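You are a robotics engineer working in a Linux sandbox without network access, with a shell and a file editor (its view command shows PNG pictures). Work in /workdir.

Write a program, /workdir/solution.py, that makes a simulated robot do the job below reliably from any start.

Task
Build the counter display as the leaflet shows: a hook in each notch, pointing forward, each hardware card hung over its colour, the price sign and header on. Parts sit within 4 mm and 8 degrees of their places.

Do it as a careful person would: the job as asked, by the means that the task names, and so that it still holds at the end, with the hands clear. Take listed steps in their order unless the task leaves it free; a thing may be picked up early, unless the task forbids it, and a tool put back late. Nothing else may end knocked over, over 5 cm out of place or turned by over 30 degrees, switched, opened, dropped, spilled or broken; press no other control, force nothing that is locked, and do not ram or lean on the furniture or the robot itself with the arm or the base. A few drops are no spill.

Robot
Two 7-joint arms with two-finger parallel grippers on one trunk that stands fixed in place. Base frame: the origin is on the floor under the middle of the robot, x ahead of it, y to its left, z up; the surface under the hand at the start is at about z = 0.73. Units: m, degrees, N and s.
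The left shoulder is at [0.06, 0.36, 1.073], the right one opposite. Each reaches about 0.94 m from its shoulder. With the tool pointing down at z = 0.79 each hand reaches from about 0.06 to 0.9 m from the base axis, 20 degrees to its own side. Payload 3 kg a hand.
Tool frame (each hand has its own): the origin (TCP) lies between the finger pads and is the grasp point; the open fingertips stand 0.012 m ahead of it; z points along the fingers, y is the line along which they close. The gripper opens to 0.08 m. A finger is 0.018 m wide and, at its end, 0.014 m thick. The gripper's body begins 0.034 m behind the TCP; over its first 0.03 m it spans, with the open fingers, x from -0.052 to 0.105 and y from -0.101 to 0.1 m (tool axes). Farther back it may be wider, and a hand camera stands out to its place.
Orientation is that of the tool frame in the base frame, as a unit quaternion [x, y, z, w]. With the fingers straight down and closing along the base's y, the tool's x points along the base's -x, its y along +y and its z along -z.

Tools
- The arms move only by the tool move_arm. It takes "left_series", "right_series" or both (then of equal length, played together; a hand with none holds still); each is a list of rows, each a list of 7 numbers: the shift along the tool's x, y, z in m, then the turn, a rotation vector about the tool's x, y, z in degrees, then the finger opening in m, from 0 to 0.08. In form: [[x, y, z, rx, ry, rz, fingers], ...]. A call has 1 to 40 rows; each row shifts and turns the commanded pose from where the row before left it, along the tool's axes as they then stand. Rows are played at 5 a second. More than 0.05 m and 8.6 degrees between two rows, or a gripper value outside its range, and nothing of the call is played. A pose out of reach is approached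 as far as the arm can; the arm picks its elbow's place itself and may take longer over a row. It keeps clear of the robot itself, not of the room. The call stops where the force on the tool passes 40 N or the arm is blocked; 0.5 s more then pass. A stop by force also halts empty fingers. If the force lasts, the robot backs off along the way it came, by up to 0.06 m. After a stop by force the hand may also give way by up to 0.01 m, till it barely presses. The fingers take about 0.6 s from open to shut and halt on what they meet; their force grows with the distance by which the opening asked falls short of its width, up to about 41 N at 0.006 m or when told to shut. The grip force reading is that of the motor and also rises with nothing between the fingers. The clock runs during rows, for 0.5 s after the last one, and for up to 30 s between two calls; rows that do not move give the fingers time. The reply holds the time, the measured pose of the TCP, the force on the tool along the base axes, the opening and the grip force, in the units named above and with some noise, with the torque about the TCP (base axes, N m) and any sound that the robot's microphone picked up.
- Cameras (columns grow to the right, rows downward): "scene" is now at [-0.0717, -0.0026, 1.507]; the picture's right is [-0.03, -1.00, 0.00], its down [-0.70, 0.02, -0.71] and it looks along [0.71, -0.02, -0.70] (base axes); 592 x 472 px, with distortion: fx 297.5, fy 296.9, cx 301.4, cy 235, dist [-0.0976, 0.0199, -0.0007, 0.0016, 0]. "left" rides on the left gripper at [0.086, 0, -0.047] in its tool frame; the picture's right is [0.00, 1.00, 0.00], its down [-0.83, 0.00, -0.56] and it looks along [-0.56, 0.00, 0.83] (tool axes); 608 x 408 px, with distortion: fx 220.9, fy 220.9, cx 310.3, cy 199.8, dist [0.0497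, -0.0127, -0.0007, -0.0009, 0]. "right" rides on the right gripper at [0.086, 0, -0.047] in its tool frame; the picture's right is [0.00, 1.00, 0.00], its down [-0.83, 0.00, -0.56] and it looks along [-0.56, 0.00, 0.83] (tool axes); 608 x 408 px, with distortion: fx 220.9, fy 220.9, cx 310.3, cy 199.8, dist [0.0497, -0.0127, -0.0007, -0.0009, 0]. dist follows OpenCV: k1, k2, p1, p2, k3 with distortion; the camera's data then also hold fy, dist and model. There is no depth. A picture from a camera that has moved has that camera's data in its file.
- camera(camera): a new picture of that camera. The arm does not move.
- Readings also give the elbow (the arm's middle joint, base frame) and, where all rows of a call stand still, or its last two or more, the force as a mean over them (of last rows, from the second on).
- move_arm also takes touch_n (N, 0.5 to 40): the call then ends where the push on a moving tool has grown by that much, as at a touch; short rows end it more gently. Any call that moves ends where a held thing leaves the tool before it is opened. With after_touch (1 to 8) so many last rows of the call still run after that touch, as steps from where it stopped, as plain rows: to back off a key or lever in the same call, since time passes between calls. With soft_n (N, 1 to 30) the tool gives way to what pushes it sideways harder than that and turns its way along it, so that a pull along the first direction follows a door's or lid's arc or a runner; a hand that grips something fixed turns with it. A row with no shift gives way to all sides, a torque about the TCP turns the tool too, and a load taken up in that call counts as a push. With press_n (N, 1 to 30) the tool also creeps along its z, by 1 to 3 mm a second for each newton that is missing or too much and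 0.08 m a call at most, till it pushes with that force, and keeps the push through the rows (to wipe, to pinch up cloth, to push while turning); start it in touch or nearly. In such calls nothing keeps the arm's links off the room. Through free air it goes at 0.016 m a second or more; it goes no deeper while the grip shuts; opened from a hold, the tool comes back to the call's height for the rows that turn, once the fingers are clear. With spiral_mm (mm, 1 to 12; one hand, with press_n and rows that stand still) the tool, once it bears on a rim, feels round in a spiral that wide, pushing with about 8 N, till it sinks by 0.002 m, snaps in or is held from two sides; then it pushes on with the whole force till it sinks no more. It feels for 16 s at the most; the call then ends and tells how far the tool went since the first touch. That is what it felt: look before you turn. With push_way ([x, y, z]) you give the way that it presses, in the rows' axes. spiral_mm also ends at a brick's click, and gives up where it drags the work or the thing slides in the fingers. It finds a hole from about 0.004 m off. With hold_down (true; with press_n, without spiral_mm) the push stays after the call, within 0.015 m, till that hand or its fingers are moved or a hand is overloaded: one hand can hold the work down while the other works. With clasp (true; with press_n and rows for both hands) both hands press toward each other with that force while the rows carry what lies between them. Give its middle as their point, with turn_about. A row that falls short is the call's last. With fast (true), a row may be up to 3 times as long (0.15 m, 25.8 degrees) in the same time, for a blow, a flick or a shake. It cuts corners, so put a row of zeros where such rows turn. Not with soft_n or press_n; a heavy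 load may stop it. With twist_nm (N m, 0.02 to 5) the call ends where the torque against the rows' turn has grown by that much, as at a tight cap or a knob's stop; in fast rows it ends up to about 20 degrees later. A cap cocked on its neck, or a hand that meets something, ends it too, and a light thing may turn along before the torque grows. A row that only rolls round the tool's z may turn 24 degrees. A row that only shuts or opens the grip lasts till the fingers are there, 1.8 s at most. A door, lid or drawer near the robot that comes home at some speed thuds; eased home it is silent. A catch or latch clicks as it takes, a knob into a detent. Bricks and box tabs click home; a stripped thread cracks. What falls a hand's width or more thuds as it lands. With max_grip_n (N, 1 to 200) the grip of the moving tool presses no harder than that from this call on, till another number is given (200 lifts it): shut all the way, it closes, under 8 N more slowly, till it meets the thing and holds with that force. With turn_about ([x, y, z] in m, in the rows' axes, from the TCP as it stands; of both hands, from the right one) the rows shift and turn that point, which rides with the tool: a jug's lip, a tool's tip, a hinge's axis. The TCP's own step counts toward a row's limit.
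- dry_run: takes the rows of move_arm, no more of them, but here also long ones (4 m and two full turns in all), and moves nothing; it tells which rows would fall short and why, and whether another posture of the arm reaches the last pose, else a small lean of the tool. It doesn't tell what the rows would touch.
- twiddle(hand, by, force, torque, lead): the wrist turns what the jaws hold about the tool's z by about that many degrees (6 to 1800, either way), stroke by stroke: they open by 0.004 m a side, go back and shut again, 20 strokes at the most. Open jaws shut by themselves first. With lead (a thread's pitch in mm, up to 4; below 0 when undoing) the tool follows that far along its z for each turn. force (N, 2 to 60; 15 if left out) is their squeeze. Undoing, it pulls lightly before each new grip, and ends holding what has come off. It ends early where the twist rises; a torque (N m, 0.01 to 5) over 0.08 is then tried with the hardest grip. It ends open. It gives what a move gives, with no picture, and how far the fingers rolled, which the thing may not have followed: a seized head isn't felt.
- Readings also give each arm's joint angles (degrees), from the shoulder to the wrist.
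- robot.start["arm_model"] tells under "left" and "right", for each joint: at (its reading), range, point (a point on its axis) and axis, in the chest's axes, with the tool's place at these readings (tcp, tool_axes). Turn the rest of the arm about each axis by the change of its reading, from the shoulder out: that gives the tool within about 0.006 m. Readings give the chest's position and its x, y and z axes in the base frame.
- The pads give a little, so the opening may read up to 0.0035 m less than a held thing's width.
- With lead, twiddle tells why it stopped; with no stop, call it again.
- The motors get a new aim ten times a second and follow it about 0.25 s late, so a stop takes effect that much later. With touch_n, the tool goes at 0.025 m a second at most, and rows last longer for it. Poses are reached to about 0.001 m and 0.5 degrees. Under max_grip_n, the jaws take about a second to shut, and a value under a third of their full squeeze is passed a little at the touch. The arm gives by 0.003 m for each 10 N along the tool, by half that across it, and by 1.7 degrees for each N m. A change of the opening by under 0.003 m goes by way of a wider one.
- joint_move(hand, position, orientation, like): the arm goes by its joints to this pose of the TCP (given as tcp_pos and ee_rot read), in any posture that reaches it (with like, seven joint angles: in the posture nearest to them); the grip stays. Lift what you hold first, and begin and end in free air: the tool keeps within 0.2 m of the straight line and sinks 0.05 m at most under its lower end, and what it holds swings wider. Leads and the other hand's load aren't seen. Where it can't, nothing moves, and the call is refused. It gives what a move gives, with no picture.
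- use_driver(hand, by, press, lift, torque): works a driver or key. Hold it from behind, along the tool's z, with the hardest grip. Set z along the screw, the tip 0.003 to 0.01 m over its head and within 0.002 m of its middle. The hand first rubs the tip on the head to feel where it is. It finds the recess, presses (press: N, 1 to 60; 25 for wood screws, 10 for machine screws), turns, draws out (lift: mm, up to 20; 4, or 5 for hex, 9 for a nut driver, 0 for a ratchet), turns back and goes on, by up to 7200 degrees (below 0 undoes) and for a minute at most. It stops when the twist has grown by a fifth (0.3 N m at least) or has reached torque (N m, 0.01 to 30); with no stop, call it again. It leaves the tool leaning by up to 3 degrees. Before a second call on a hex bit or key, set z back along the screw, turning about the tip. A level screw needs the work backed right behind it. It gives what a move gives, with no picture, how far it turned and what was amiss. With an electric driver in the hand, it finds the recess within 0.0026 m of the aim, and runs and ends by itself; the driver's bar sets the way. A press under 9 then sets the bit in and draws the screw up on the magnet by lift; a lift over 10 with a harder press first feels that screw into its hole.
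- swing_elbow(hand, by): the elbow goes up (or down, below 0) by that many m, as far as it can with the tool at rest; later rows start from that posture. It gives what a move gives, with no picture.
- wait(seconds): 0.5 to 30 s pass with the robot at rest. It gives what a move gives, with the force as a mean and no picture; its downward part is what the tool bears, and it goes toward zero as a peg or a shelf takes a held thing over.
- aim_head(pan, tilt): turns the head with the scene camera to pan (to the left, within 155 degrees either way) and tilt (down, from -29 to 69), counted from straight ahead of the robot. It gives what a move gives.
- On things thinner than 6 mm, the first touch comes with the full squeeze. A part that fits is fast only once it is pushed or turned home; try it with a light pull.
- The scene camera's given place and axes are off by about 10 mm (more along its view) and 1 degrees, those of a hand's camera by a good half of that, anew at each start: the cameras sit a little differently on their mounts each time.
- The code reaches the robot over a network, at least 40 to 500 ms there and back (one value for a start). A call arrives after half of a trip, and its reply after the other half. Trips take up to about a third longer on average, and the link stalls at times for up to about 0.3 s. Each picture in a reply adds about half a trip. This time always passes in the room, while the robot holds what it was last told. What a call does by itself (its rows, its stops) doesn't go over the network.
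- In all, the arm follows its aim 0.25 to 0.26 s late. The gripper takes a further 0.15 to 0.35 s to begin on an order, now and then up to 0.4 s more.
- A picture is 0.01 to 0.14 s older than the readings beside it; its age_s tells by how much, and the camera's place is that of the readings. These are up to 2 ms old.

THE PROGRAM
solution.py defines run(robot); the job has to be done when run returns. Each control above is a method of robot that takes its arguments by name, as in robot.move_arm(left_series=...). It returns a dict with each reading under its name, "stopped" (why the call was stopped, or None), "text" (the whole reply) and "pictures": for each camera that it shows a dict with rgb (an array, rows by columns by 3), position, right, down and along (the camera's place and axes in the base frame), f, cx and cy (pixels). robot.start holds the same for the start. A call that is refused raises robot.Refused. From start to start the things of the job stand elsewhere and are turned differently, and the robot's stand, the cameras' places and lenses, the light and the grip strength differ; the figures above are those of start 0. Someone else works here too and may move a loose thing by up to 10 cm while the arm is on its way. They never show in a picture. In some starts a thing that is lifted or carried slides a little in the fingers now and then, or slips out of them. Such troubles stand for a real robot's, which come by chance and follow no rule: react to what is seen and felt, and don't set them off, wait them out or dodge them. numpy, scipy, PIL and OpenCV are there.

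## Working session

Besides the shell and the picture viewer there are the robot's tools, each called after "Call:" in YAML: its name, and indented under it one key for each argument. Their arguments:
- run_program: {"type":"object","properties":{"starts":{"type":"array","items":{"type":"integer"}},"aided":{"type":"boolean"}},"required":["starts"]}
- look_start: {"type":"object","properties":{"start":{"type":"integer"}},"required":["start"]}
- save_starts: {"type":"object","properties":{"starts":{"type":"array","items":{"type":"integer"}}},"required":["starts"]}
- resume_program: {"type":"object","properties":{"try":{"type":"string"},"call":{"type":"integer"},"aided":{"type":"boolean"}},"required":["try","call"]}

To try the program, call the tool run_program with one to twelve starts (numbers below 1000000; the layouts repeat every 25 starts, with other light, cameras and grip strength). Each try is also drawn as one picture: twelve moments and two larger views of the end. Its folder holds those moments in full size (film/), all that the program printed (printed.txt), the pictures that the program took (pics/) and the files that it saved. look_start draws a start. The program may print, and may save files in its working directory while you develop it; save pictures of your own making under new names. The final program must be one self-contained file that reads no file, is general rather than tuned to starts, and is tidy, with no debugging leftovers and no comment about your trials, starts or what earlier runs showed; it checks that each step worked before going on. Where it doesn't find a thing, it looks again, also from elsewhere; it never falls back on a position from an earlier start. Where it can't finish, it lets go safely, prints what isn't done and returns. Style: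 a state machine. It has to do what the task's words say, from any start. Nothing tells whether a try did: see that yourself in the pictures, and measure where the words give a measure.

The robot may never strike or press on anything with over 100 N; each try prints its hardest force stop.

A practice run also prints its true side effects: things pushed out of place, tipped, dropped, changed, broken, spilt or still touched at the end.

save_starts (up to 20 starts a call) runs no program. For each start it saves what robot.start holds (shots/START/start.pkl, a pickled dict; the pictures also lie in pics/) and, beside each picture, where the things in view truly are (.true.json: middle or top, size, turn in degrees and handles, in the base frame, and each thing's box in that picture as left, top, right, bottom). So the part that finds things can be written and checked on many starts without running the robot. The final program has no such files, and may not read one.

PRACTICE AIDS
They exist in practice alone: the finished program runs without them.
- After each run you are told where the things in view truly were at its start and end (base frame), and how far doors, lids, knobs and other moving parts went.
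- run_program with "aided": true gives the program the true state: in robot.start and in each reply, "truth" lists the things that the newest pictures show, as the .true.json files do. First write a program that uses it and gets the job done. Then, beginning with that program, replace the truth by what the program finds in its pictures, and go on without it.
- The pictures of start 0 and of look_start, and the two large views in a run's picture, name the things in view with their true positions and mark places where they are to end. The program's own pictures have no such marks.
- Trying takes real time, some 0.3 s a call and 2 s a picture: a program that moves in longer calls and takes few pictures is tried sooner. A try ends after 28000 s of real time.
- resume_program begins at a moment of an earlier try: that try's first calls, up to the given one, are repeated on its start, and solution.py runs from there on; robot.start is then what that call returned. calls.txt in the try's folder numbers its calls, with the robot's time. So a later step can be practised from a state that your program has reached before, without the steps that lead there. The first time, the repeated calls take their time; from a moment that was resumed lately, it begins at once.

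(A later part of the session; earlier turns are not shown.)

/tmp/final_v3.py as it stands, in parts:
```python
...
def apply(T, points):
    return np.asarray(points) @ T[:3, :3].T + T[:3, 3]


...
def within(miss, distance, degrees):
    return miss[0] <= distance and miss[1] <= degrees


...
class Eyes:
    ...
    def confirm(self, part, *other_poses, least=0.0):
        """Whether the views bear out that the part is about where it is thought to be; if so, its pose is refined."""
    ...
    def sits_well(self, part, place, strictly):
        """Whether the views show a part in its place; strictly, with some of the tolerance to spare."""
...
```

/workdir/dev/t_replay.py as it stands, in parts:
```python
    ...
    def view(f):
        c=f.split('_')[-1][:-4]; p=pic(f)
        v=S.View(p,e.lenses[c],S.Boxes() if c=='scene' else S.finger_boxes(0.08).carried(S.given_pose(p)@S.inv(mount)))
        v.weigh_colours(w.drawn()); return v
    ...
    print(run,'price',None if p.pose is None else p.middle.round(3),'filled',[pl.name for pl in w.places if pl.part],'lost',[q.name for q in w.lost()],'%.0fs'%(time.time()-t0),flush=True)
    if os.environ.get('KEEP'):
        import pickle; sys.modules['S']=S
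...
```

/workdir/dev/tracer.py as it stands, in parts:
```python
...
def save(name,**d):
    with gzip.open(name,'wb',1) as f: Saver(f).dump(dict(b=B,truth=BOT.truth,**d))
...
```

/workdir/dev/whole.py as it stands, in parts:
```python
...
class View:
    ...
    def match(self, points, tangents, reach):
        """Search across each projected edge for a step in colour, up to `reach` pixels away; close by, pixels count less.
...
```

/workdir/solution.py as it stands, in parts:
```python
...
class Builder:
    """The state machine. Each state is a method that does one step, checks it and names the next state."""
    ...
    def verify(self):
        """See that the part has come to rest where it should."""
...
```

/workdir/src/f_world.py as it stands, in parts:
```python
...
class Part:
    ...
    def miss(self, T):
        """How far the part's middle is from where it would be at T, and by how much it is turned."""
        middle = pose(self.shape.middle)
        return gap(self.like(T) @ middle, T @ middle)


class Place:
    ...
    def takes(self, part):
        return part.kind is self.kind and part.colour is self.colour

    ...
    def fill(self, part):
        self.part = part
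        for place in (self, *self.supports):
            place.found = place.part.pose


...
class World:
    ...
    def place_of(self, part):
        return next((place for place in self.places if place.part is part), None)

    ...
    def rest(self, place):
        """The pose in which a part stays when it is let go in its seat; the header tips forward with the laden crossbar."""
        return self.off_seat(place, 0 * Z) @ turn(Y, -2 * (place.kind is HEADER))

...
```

View /tmp/f220.png

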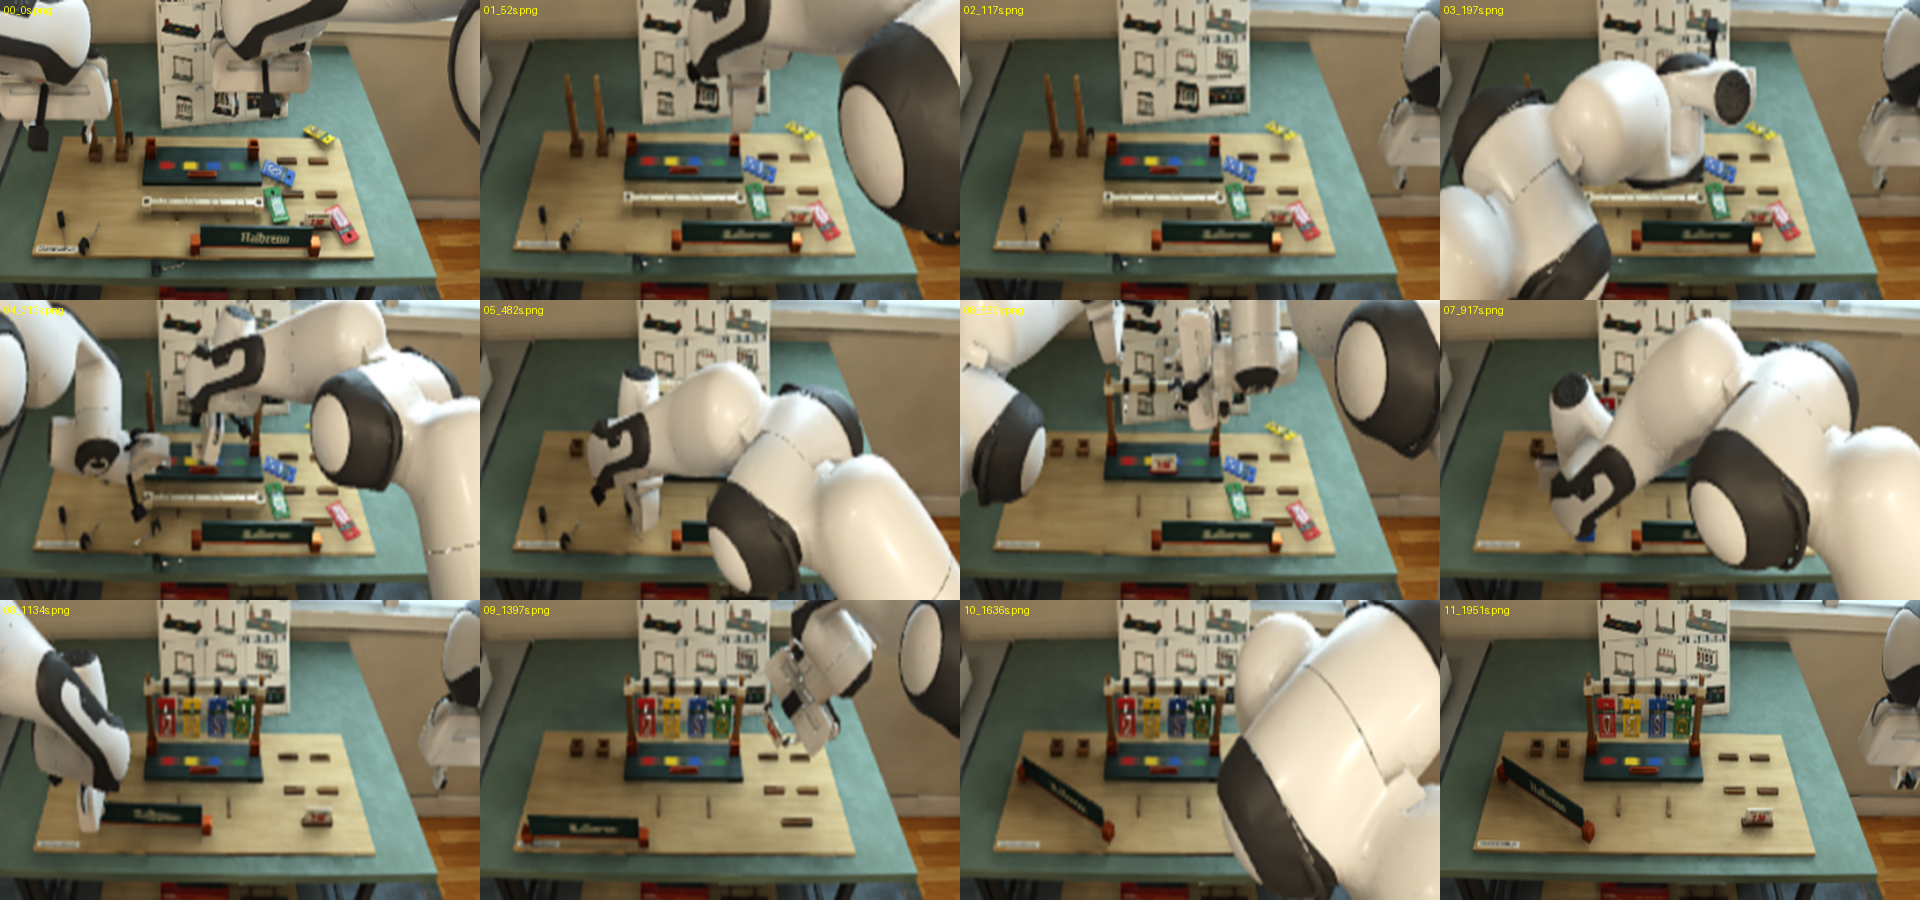

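View /tmp/p220.png

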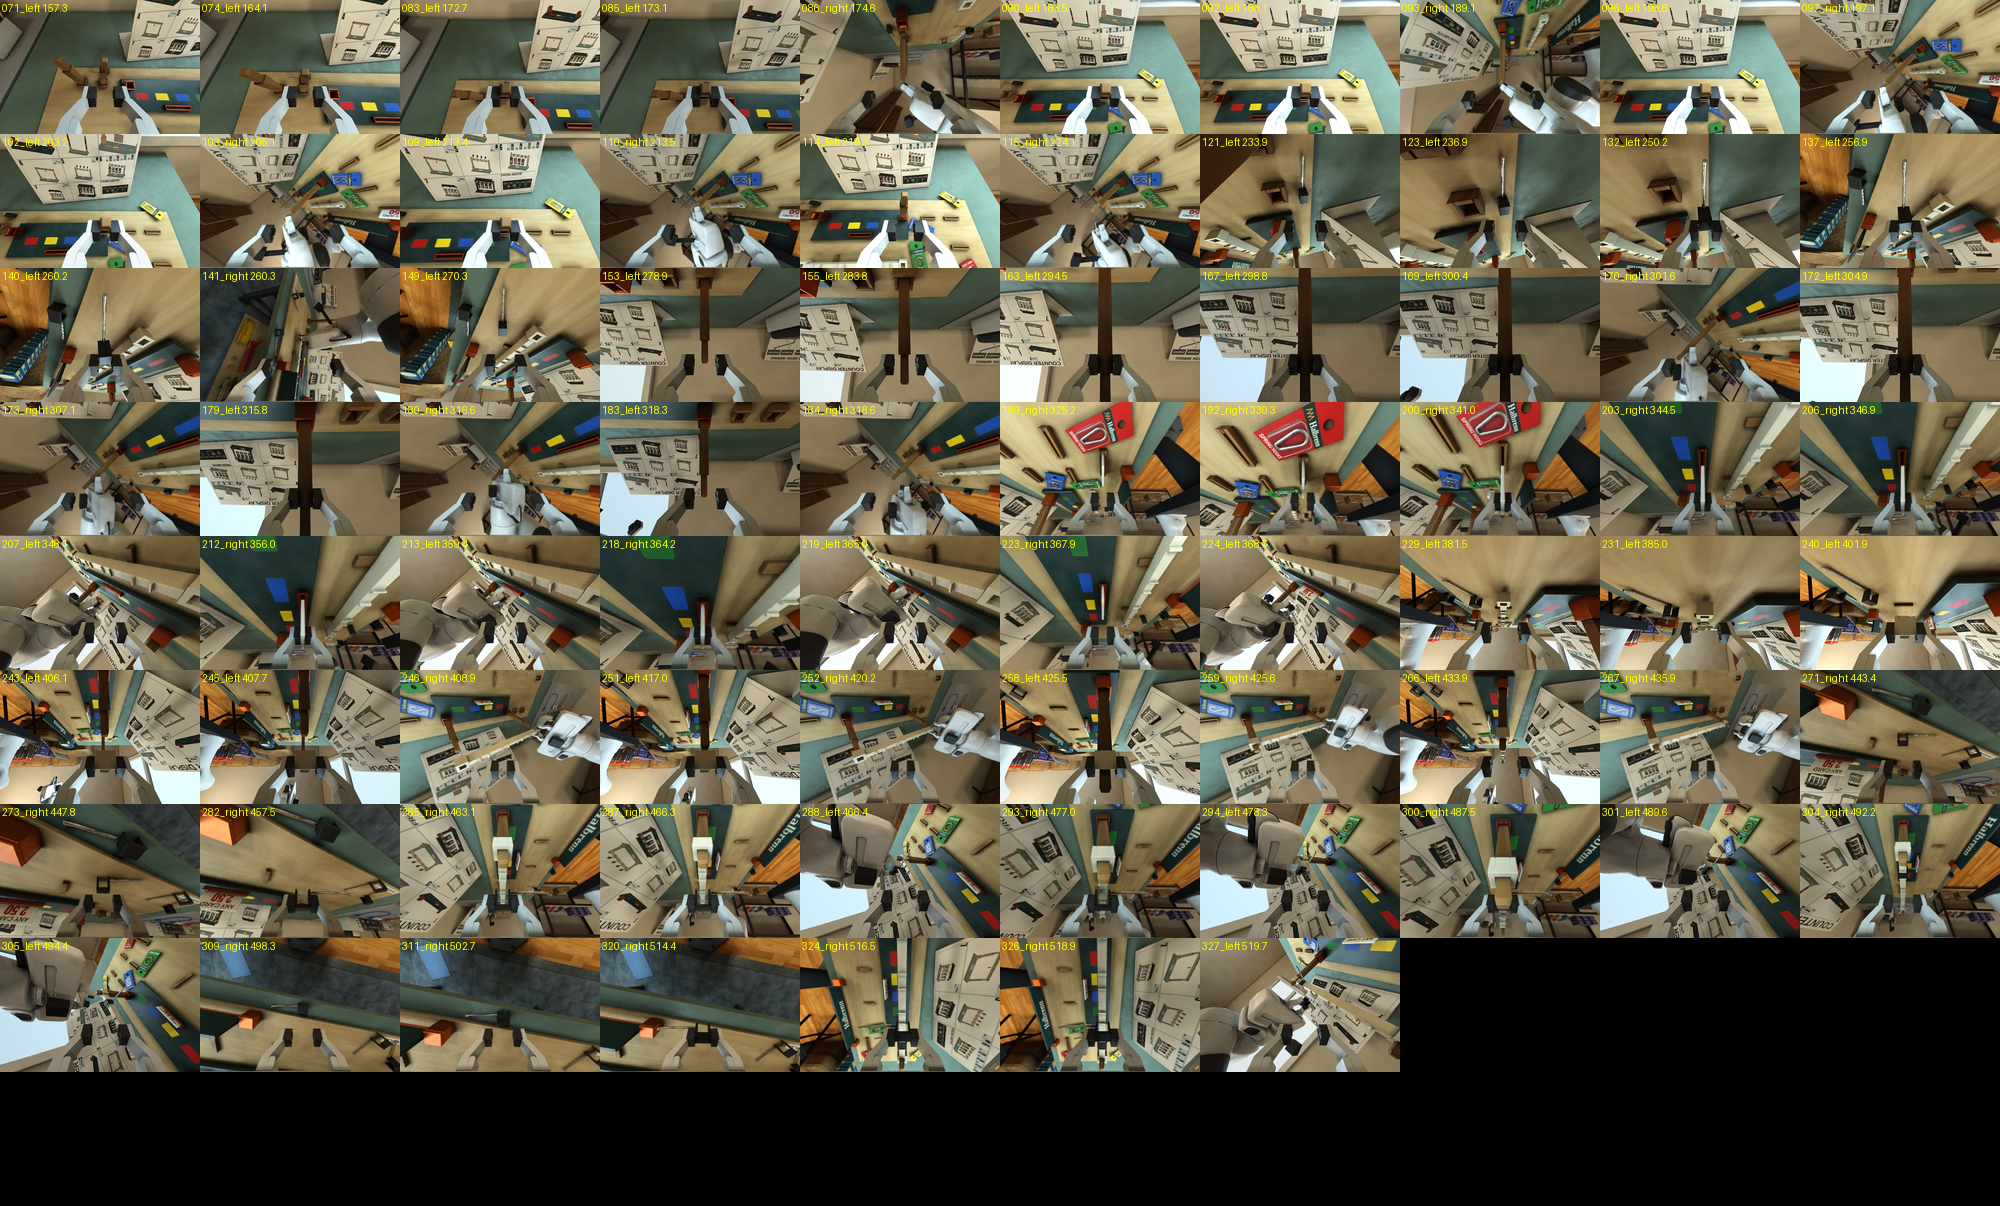

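```bash
cd /workdir && python - <<'E'
from PIL import Image, ImageDraw
import glob,os
calls={int(l.split()[0]):l.split()[1] for l in open('runs/030_start220/calls.txt')}
ps=sorted(glob.glob('runs/030_start220/pics/*.png'),key=lambda f:int(os.path.basename(f).split('_')[0]))
sel=[f for f in ps if float(calls.get(int(os.path.basename(f).split('_')[0]),0))>1040]
print(len(sel))
for page in range(2):
    W=Image.new('RGB',(10*200,9*134))
    for k,f in enumerate(sel[page*90:page*90+90]):
        n=int(os.path.basename(f).split('_')[0]); c=Image.open(f).convert('RGB').resize((200,134),Image.LANCZOS); ImageDraw.Draw(c).text((2,2),os.path.basename(f)[:-4]+' '+calls.get(n,''),fill='yellow'); W.paste(c,(k%10*200,k//10*134))
    W.save('/tmp/p220_%d.png'%page)
E
sed -n 170,275p src/h_plan.py; grep -n "PRICE = " -B2 -A12 src/d_kit.py; grep -n "PRICE" src/*.py
```

```text
153
    def direct(self, sources, sites):
        """The best leg from the sources straight to one of the sites."""
        legs = []
        for (arm, grips, scores), site in itertools.product(sources, sites):
            scores = scores + self.rate(arm, grips, site)
            chosen = distinct(grips, scores, 12)
            if len(chosen):
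                bring, costs = arm.reach(site.paths(grips.poses[chosen]), self.obstacles)
                legs += [Leg(self.part, arm, grips.only([k]), site, postures, scores[k] - cost)
                         for k, postures, cost in zip(chosen, bring, costs) if np.isfinite(cost)]
        return max(legs, key=lambda leg: leg.score, default=None)

    def spots(self, shunned, rest):
        """Free places on the board to set the part down in one way, and their merits; the price sign stands only in its holder."""
        shape, board = self.kind.shape, self.world.board
        if self.kind is PRICE and rest[2, 2] > 0.99:
            poses = board @ IN_HOLDERS[PRICE][0] @ np.array(self.kind.twins)
            poses = poses[(shape.solid.gaps(poses, self.things + shunned, 0.001) > 0) & (self.part.miss(poses[0])[0] > 0.01)]
            return poses, np.zeros(len(poses))
        poses = SPOTS @ rest
        corners = poses[:, :2, :3] @ shape.corners.T + poses[:, :2, 3:]
        poses = board @ poses[(np.abs(corners).max(2) < BOARD.high[:2] - 0.006).all(1)]
        room = Boxes([pose(shape.middle)], [(shape.high - shape.low) / 2]).gaps(poses, self.things + shunned, 0.05)
        middles = poses[:, :3, :3] @ shape.middle + poses[:, :3, 3]
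        merits = room * 15 - np.abs(middles[:, 1] - board[1, 3]) - np.linalg.norm(middles - self.part.middle, axis=1)
        return poses[room > 0.008], merits[room > 0.008]

    def promise(self, options, poses):
        """A quick guess at how well the best of the grips suits each pose; all these rest in the same way.

        A grip that would sink the hand a little into the board may yet do at its edge."""
        best = np.full(len(poses), -np.inf)
        for arm, grips, scores in options if len(poses) else ():
            room = grips.gaps(poses[0], self.ground, 0.002)
            scores = scores - np.select([room > GRAZE, room > -0.03], [0, 3 - 100 * room], np.inf)
            chosen = distinct(grips, scores, 30)
            if len(chosen):
                best = np.maximum(best, (arm.chain.ease(poses[:, None] @ grips.poses[chosen]) + scores[chosen]).max(1))
        return best

    def by_stop(self, sources, endings, layings, stations, later, shunned):
        """A leg to a station, or to a spot on the board, from which one of the endings can take the part on.

        layings: pairs of a way to rest and the way in which the part is set down for it
        later: a planner for things as they will stand by then"""
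        spots = [(poses, poses @ inv(rest) @ laid, merits)
                 for rest, laid in layings for poses, merits in [later.spots(self.things + shunned, rest)]]
        promise = np.concatenate([self.promise(sources, laid) + self.promise(endings, poses) for poses, laid, _ in spots])
        poses, laid, merits = map(np.concatenate, zip(*spots))
        order = np.argsort(-(merits + promise))[:np.isfinite(promise).sum()]
        order = order[np.unique(np.geomspace(1, len(order), 200).astype(int)) - 1] if len(order) else order
        stops = [(site, site, 1) for site in stations] + [(Site(laid[k], [0.04 * Z]), Site(poses[k]), merits[k]) for k in order]
        found = []
        for end, start, merit in stops:
            suits = all(any(np.isfinite(planner.rate(arm, grips, site)).any() for arm, grips, _ in options)
                        for planner, options, site in ((later, endings, start), (self, sources, end)))
            first = suits and self.direct(sources, [end])
            second = first and later.direct(endings, [start])
            if second:
                first.score += second.score + merit
                found.append(first)
            if len(found) >= 8:
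                break
        return max(found, key=lambda leg: leg.score, default=None)

    def aside(self, endings, stations=(), later=None, shunned=Boxes()):
        """A leg to a stop from which one of the endings can take the part on, or else any firm grip."""
        firm = self.kind.grips.only(self.kind.grips.firm)
        for takers, askew, layings in itertools.product((endings, [(arm, firm, firm.merits) for arm in self.rig.arms]), (False, True),
                                                        ([(rest, rest) for rest in self.kind.stable], self.kind.tipped)):
            if takers and layings and self.sources(askew):
                leg = self.by_stop(self.sources(askew), takers, layings, stations, later or self, shunned)
                if leg:
                    return leg
        return None

    def into_the_open(self, shunned=Boxes()):
        """A leg that moves the part, in the way that it lies now, to where there is room for a grip that can turn it over."""
        grips, up = self.kind.grips, self.part.pose[2, :3]
        rest = max((rest @ twin for rest in self.kind.rests for twin in self.kind.twins), key=lambda rest: rest[2, :3] @ up)
        turners = grips.only(np.any([grips.gaps(self.world.board @ T, self.ground, 0.002) > GRAZE for T in self.kind.stable], axis=0))
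        takers = [(arm, turners, turners.merits) for arm in self.rig.arms]
        legs = (self.by_stop(self.sources(askew), takers, [(rest, rest)], (), self, shunned + self.part.solid)
                for askew in (False, True) if rest[2, :3] @ up > 0.8 and self.sources(askew))
        return next(filter(None, legs), None)

    def onward(self, site):
        """A leg that brings the held part to the site; a spot on the board may be missed by a little in height."""
        raised = [Site(moved(site.pose, rise * Z), site.way, catch=site.catch) for rise in (0, 0.003, 0.006)]
        sites = [site.renewed(self.world)] if site.place else raised
        return next(filter(None, (self.direct(self.sources(), [site]) for site in sites)), None)

    def anywhere(self):
        """A leg that lays the held part on a free spot: in a stable way if the hand allows, or else tilted as it is now."""
        (arm, grip, _), = self.sources()
        stable = itertools.product((0, 0.003, 0.006, 0.012), self.kind.stable)
        for rise, rest in (*stable, *itertools.product((0, 0.01, 0.025), [self.kind.resting(self.part.pose[2, :3])])):
            poses, merits = self.spots(self.world.haunts(), rest)
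            poses = moved(poses, rise * Z)
            merits = merits + arm.chain.ease(poses @ grip.poses[0]) - [gap(T, self.part.pose)[1] / 100 for T in poses]
            legs = (self.direct(self.sources(), [Site(T, [0.04 * Z])]) for T in poses[np.argsort(-merits)[:20]])
            leg = next(filter(None, legs), None)
            if leg:
                return leg
        return None

147-            [turn(Z, degrees) for degrees in (90, 180, 270)], [X], [Z])
148-
149:PRICE = Kind("price sign", Shape({Paint.WHITE: [box(2, 35, (0, 42))]},
150-                                 {Paint.ANY: [box(2.1, 28, (29, 37))], Paint.DIGITS: [box(2.1, 17, (8, 26))]}),
151-             [((0, y, 32), X, 4, -abs(y) / 100) for y in (-20, 0, 20)] + [((0, 0, z), Y, 70, -0.3) for z in (18, 31)],
152-             HALF_TURN, [Z], [X, Y], light=True)
153-
154-CROSSBAR = Kind("crossbar", Shape({Paint.WHITE: [box(7, 138, (0, BAR_HEIGHT))]
155-                                   + [wall for y in POST_Y for wall in tube(0, y, (12, 12), (6.5, 6.5), (0, BAR_HEIGHT))]
156-                                   + [box(7, (y + s * 10, y + s * 13), (BAR_HEIGHT, 24)) for y in NOTCH_Y for s in (-1, 1)]}),
157-                [((0, y, 11), X, 14, -abs(y) / 250) for y in (-118, -68, -34, 0, 34, 68, 118)]
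158-                + [((0, y, 11), X, 24, -0.8) for y in POST_Y]
159-                + [((0, y, 10), Z, 20, -0.2 - abs(y) / 250) for y in (-68, 0, 68)]
160-                + [((x, y, z), Y, 24, -2) for x in (-14, 14) for y in POST_Y for z in (5, 15)],
161-                HALF_TURN, [Z, X], [-Z])
src/d_kit.py:149:PRICE = Kind("price sign", Shape({Paint.WHITE: [box(2, 35, (0, 42))]},
src/d_kit.py:197:IN_HOLDERS = {POST: [shift(0.1, 0.24), shift(0.1, 0.32)], PRICE: [shift(-0.1, -0.3)], CROSSBAR: [shift(-0.06, 0, 0.008)]}
src/f_world.py:94:    price = Place("price sign", PRICE, (SLOT_X, 0, PLINTH_TOP), upward(9), (0.8, 1.5, 0), 7)
src/f_world.py:115:                      + [Part(PRICE)] + [Part(HOOK) for _ in NOTCH_Y])
src/h_plan.py:185:        if self.kind is PRICE and rest[2, 2] > 0.99:
src/h_plan.py:186:            poses = board @ IN_HOLDERS[PRICE][0] @ np.array(self.kind.twins)
src/j_build.py:319:            part, strictly = place.part, place.kind is PRICE and place.tries < 3
```

View /tmp/p220_0.png

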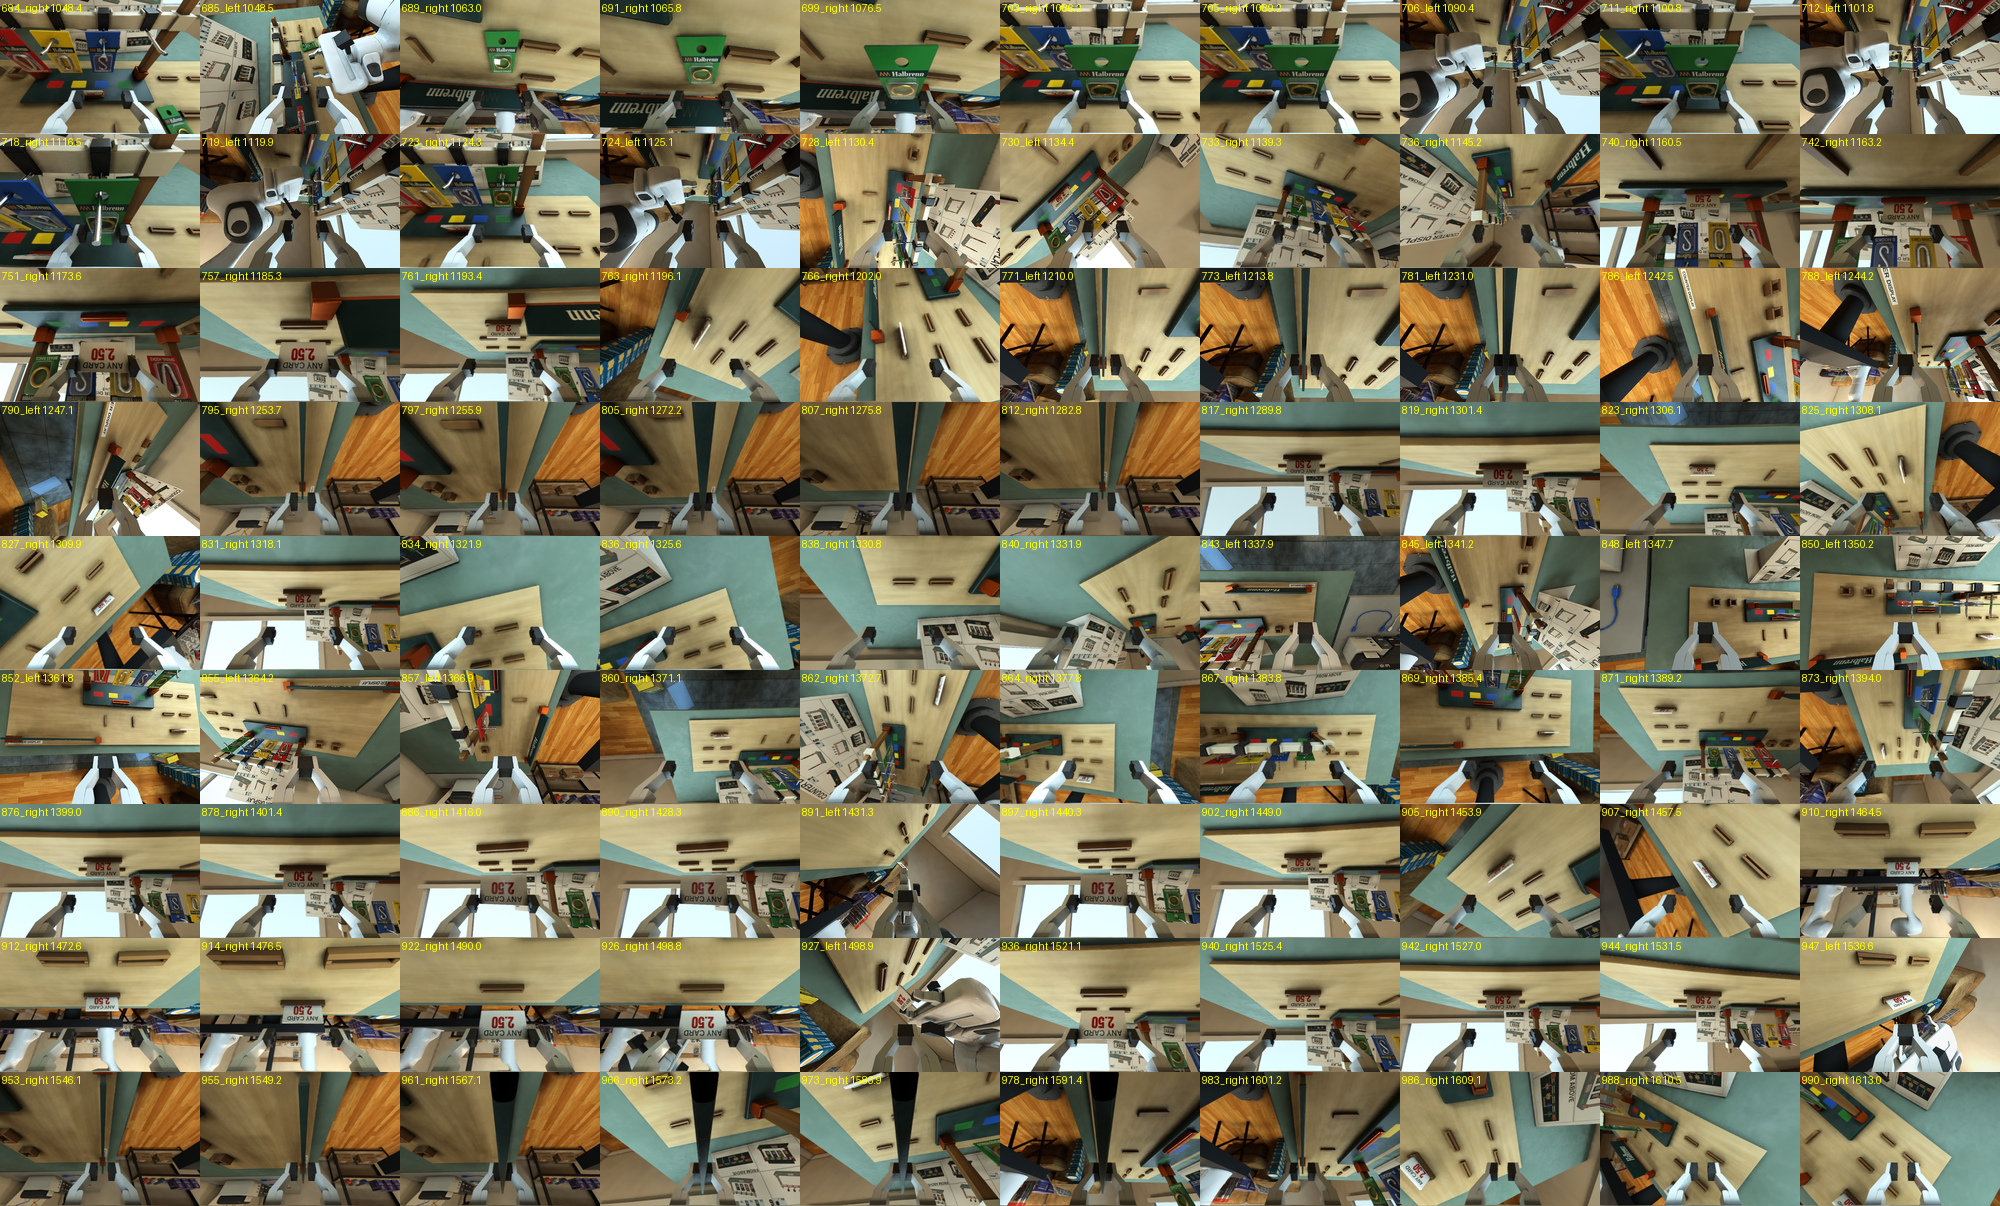

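View /tmp/p220_1.png

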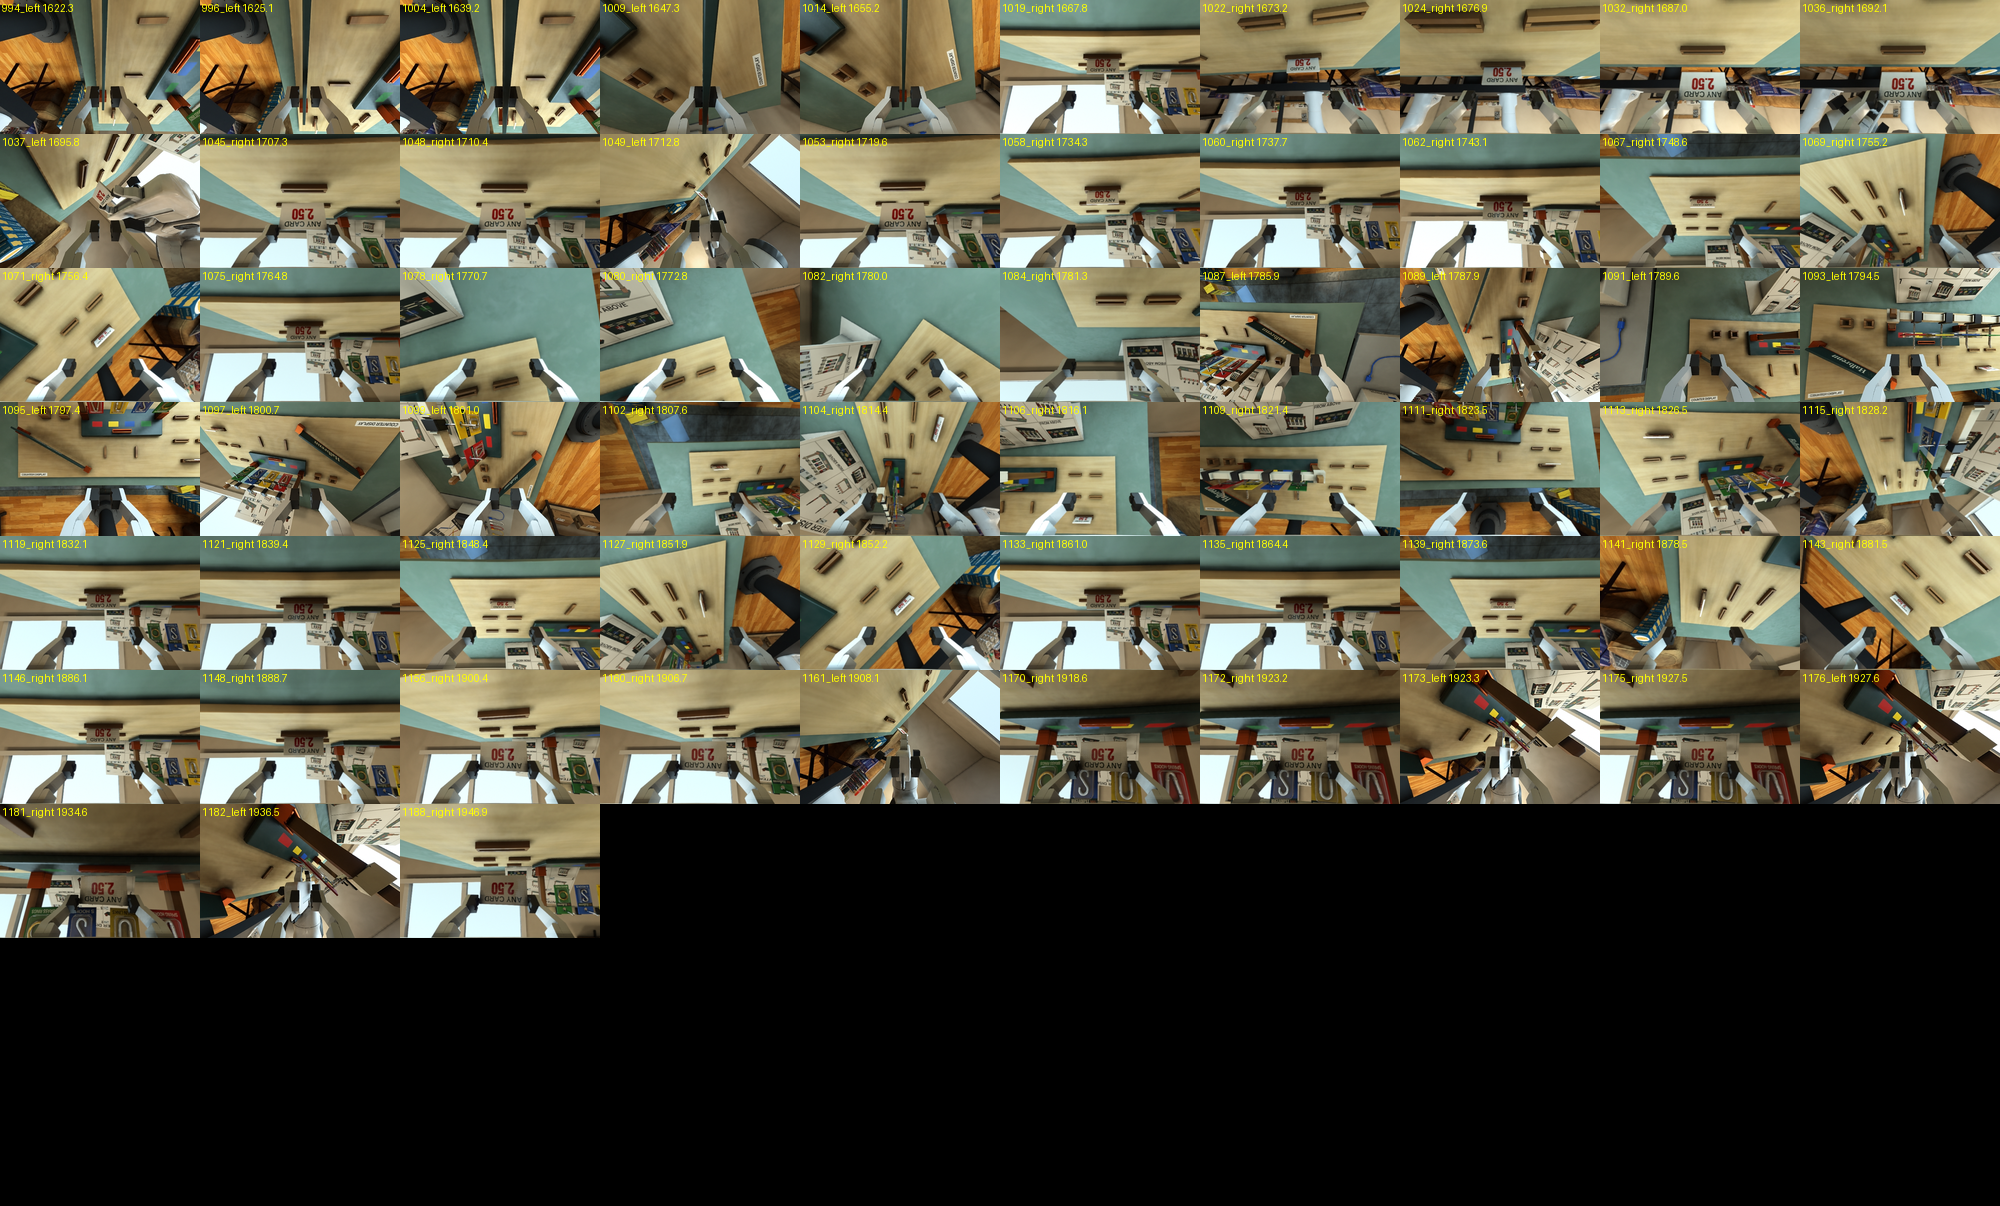

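```bash
cd /workdir && grep -n "^TOLERANCE" src/*.py; grep -n "def fill" -A5 src/f_world.py; cat > /tmp/tail.py <<'E'
    for pl in w.places:
        if pl.kind is S.HEADER: continue
        q=next(q for q in w.parts if pl.takes(q) and not w.place_of(q)); q.pose=w.rest(pl); pl.fill(q)
    pl=next(pl for pl in w.places if pl.kind is S.PRICE)
    def show(tag):
        r=w.rest(pl); print(tag,'offset mm',(1000*(p.middle-S.apply(r,p.shape.middle))).round(1),'miss',np.round(p.miss(r),4),flush=True)
    for tag,ns in (('verify',(223,224)),('inspect',(728,730,733,736)),('inspect+front',(728,730,733,736,740,742)),('front',(740,742))):
        e.views=[view(glob.glob(run+'/pics/%03d_*.png'%n)[0]) for n in ns]; p.pose=w.rest(pl)
        if tag.startswith('inspect'):
            e.views=e.views[:4] if tag=='inspect' else e.views
        ok=e.confirm(p); show(tag+' confirm %s'%ok)
        a=e.sits_well(p,pl,True); show('   strict %s loose %s'%(a,S.within(p.miss(w.rest(pl)),*S.TOLERANCE)))
E
python - <<'E'
s=open('/workdir/dev/t_replay.py').read(); s=s[:s.index("    if os.environ.get('KEEP')")]+open('/tmp/tail.py').read(); open('/workdir/dev/t_replay2.py','w').write(s)
from PIL import Image
import glob
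W=Image.new('RGB',(1824,816))
for k,n in enumerate((728,730,733,736,740,742)):
    W.paste(Image.open(glob.glob('/workdir/runs/030_start220/pics/%03d_*.png'%n)[0]).convert('RGB'),(k%3*608,k//3*408))
W.save('/tmp/i220.png')
E
timeout 200 python dev/t_replay2.py /tmp/final_v3.py runs/030_start220
```

```text
79:    def fill(self, part):
80-        self.part = part
81-        for place in (self, *self.supports):
82-            place.found = place.part.pose
83-
84-
   fit [ 0.626 -0.331  0.761] trust 1.98 cert 1.98 g/a 1.24 area 3483 edges 0.75/857
runs/030_start220 price [ 0.626 -0.331  0.761] filled [] lost [] 35s
verify confirm True offset mm [ 0.1 -0.9  0.9] miss [0.0013 0.1902]
   strict True loose True offset mm [ 0.3 -0.8  0.4] miss [0.001  0.6107]
inspect confirm True offset mm [-1.8 -0.9 -0.4] miss [2.1000e-03 9.8076e+00]
   strict False loose False offset mm [-3.  -0.9 -0.7] miss [3.2000e-03 9.8093e+00]
inspect+front confirm True offset mm [-2.6 -0.3  0.4] miss [0.0027 2.038 ]
   strict True loose True offset mm [-2.9 -0.4  0.1] miss [0.0029 0.7382]
front confirm False offset mm [0. 0. 0.] miss [0. 0.]
   strict True loose True offset mm [-2.8  0.3  0.3] miss [2.8000e-03 3.3369e+00]
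```

View /tmp/i220.png

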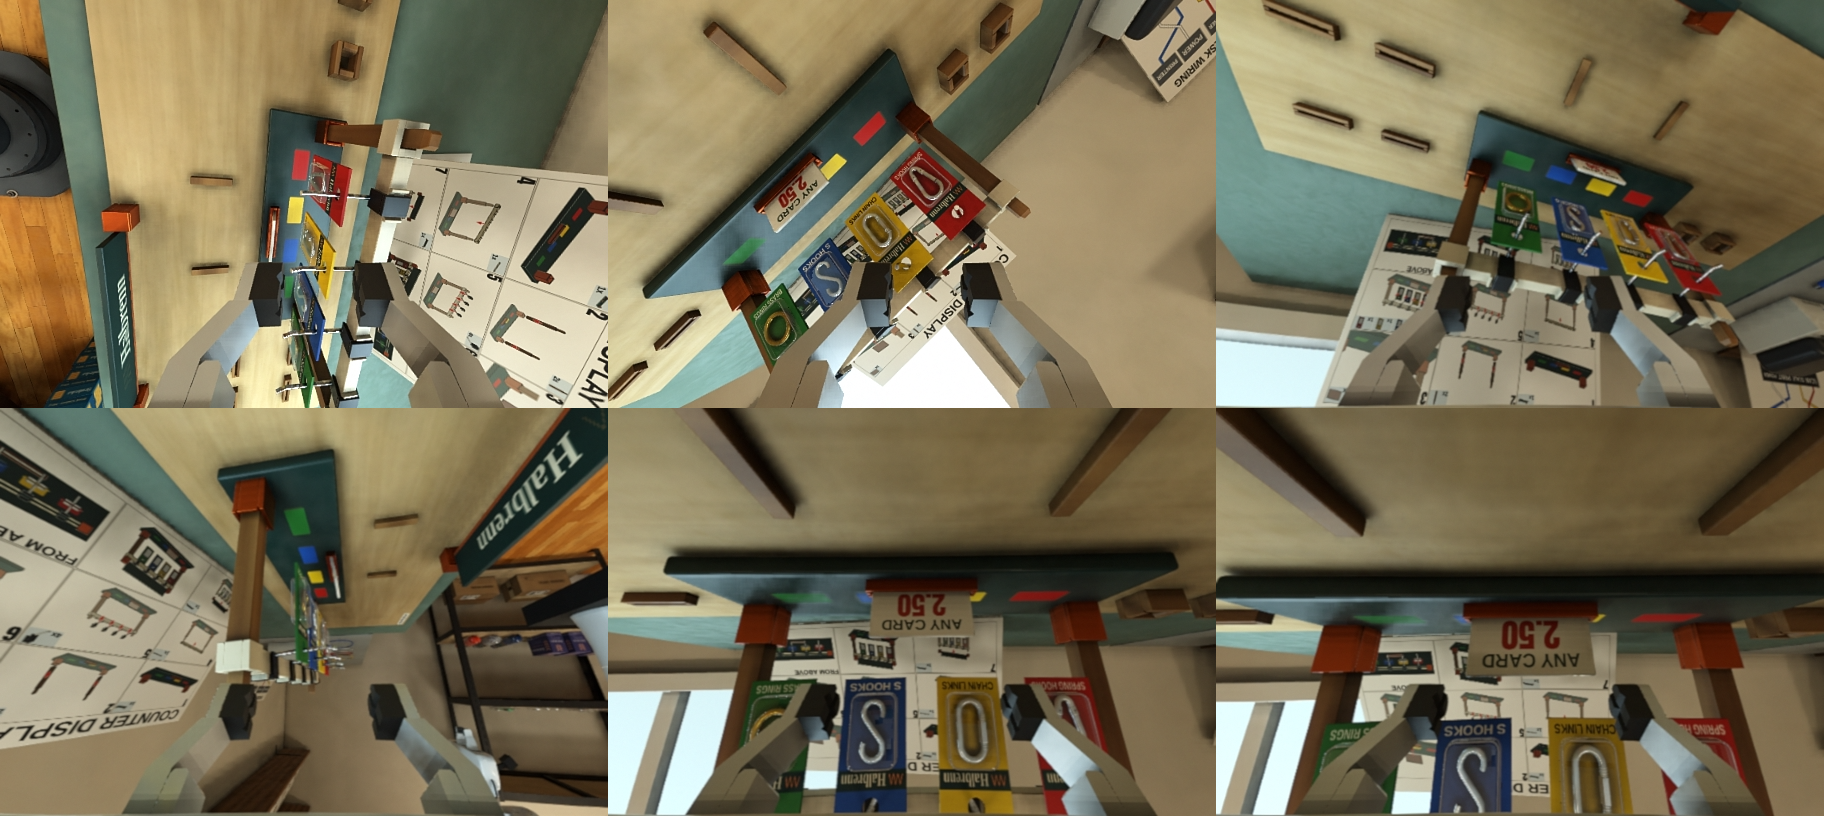

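```bash
cd /workdir && grep -n "TOLERANCE *=" src/*.py; for f in runs/0{1[5-9],2[0-8]}_start*/printed.txt; do if grep -q "inspect #" $f; then echo -n "."; fi; done; echo; python - <<'E'
import glob,re
n=0
for f in sorted(glob.glob('/workdir/runs/0[12]*_start*/printed.txt')):
    L=open(f).read().split('\n'); st=None; has=False
    for i,l in enumerate(L):
        m=re.match(r'\s+(\w+) #\d+ t=',l)
        if m: st=m.group(1); has|=st=='inspect'
        if 'sits badly' in l and st=='inspect':
            name=l.split(' sits')[0][4:]
            ev=[x.strip()[:170] for x in L[max(0,i-25):i] if name in x][-2:]
            print(f[14:27],l,'|',L[-2][:60],'\n     ',"\n      ".join(ev))
    n+=has
print(n,'runs with an inspection')
E
```

```text
src/d_kit.py:202:TABLE_HEIGHT, TOLERANCE = 0.73, (0.004, 8)
.....................................................
60 runs with an inspection
```

```bash
cd /workdir && python - <<'E'
import glob,re,collections
c=collections.Counter()
for f in sorted(glob.glob('/workdir/runs/0[12]*_start*/printed.txt')):
    st=None
    for l in open(f):
        m=re.match(r'\s+(\w+) #\d+ t=',l)
        if m: st=m.group(1)
        if 'sits badly' in l and st: c[st]+=1
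print('re-takes in logged practice runs, by state:',dict(c))
E
grep -c slipped runs/029_start*/printed.txt runs/030_start*/printed.txt | sed 's/.*start//' | tr '\n' ' '; echo; grep -c "^grip:" runs/029_start*/printed.txt runs/030_start*/printed.txt | sed 's/.*start//' | tr '\n' ' '; echo
cmp solution.py runs/030_start221/solution.py && cmp solution.py runs/029_start208/solution.py && echo "solution.py is the tested file"
grep -n "^import\|^from\|^def run" solution.py; grep -n -i "truth\|pickle\|imwrite\|debug\|TODO\|start [0-9]" solution.py; tail -22 solution.py
```

```text
re-takes in logged practice runs, by state: {'verify': 31}
208/printed.txt:0 209/printed.txt:0 210/printed.txt:1 211/printed.txt:0 212/printed.txt:3 213/printed.txt:2 214/printed.txt:0 215/printed.txt:1 216/printed.txt:0 217/printed.txt:4 218/printed.txt:0 219/printed.txt:0 220/printed.txt:2 221/printed.txt:1 
208/printed.txt:1 209/printed.txt:0 210/printed.txt:0 211/printed.txt:0 212/printed.txt:0 213/printed.txt:0 214/printed.txt:0 215/printed.txt:0 216/printed.txt:2 217/printed.txt:0 218/printed.txt:0 219/printed.txt:0 220/printed.txt:0 221/printed.txt:0 
solution.py is the tested file
1:import copy
2:import enum
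3:import functools
4:import itertools
6:import cv2
7:import numpy as np
8:from scipy.optimize import least_squares
9:from scipy.sparse.csgraph import dijkstra
10:from scipy.spatial import ConvexHull
11:from scipy.spatial.transform import Rotation
2887:def run(robot):
            self.eyes.look_at(apply(self.world.board, [(0.04, side * y, z) for y in (0.03, 0.1, 0.15) for z in (0.05, 0.13, 0.19)]), 0.22)
        self.eyes.update([place.part for place in self.world.places if place.part])
        for place in self.world.places:
            part, strictly = place.part, place.kind is PRICE and place.tries < 3
            if part and not self.world.bears(part) and not self.eyes.sits_well(part, place, strictly):
                print(f"the {part.name} sits badly and is taken again")
                place.part = None
        self.inspected = True
        return State.CHOOSE

    def finish(self):
        for arm in self.rig.arms:
            if arm.load:
                self.let_go(arm)
                arm.withdraw(STANDOFF)
        for arm in self.rig.arms:
            arm.park()
        return State.DONE


def run(robot):
    Builder(robot).run()
```

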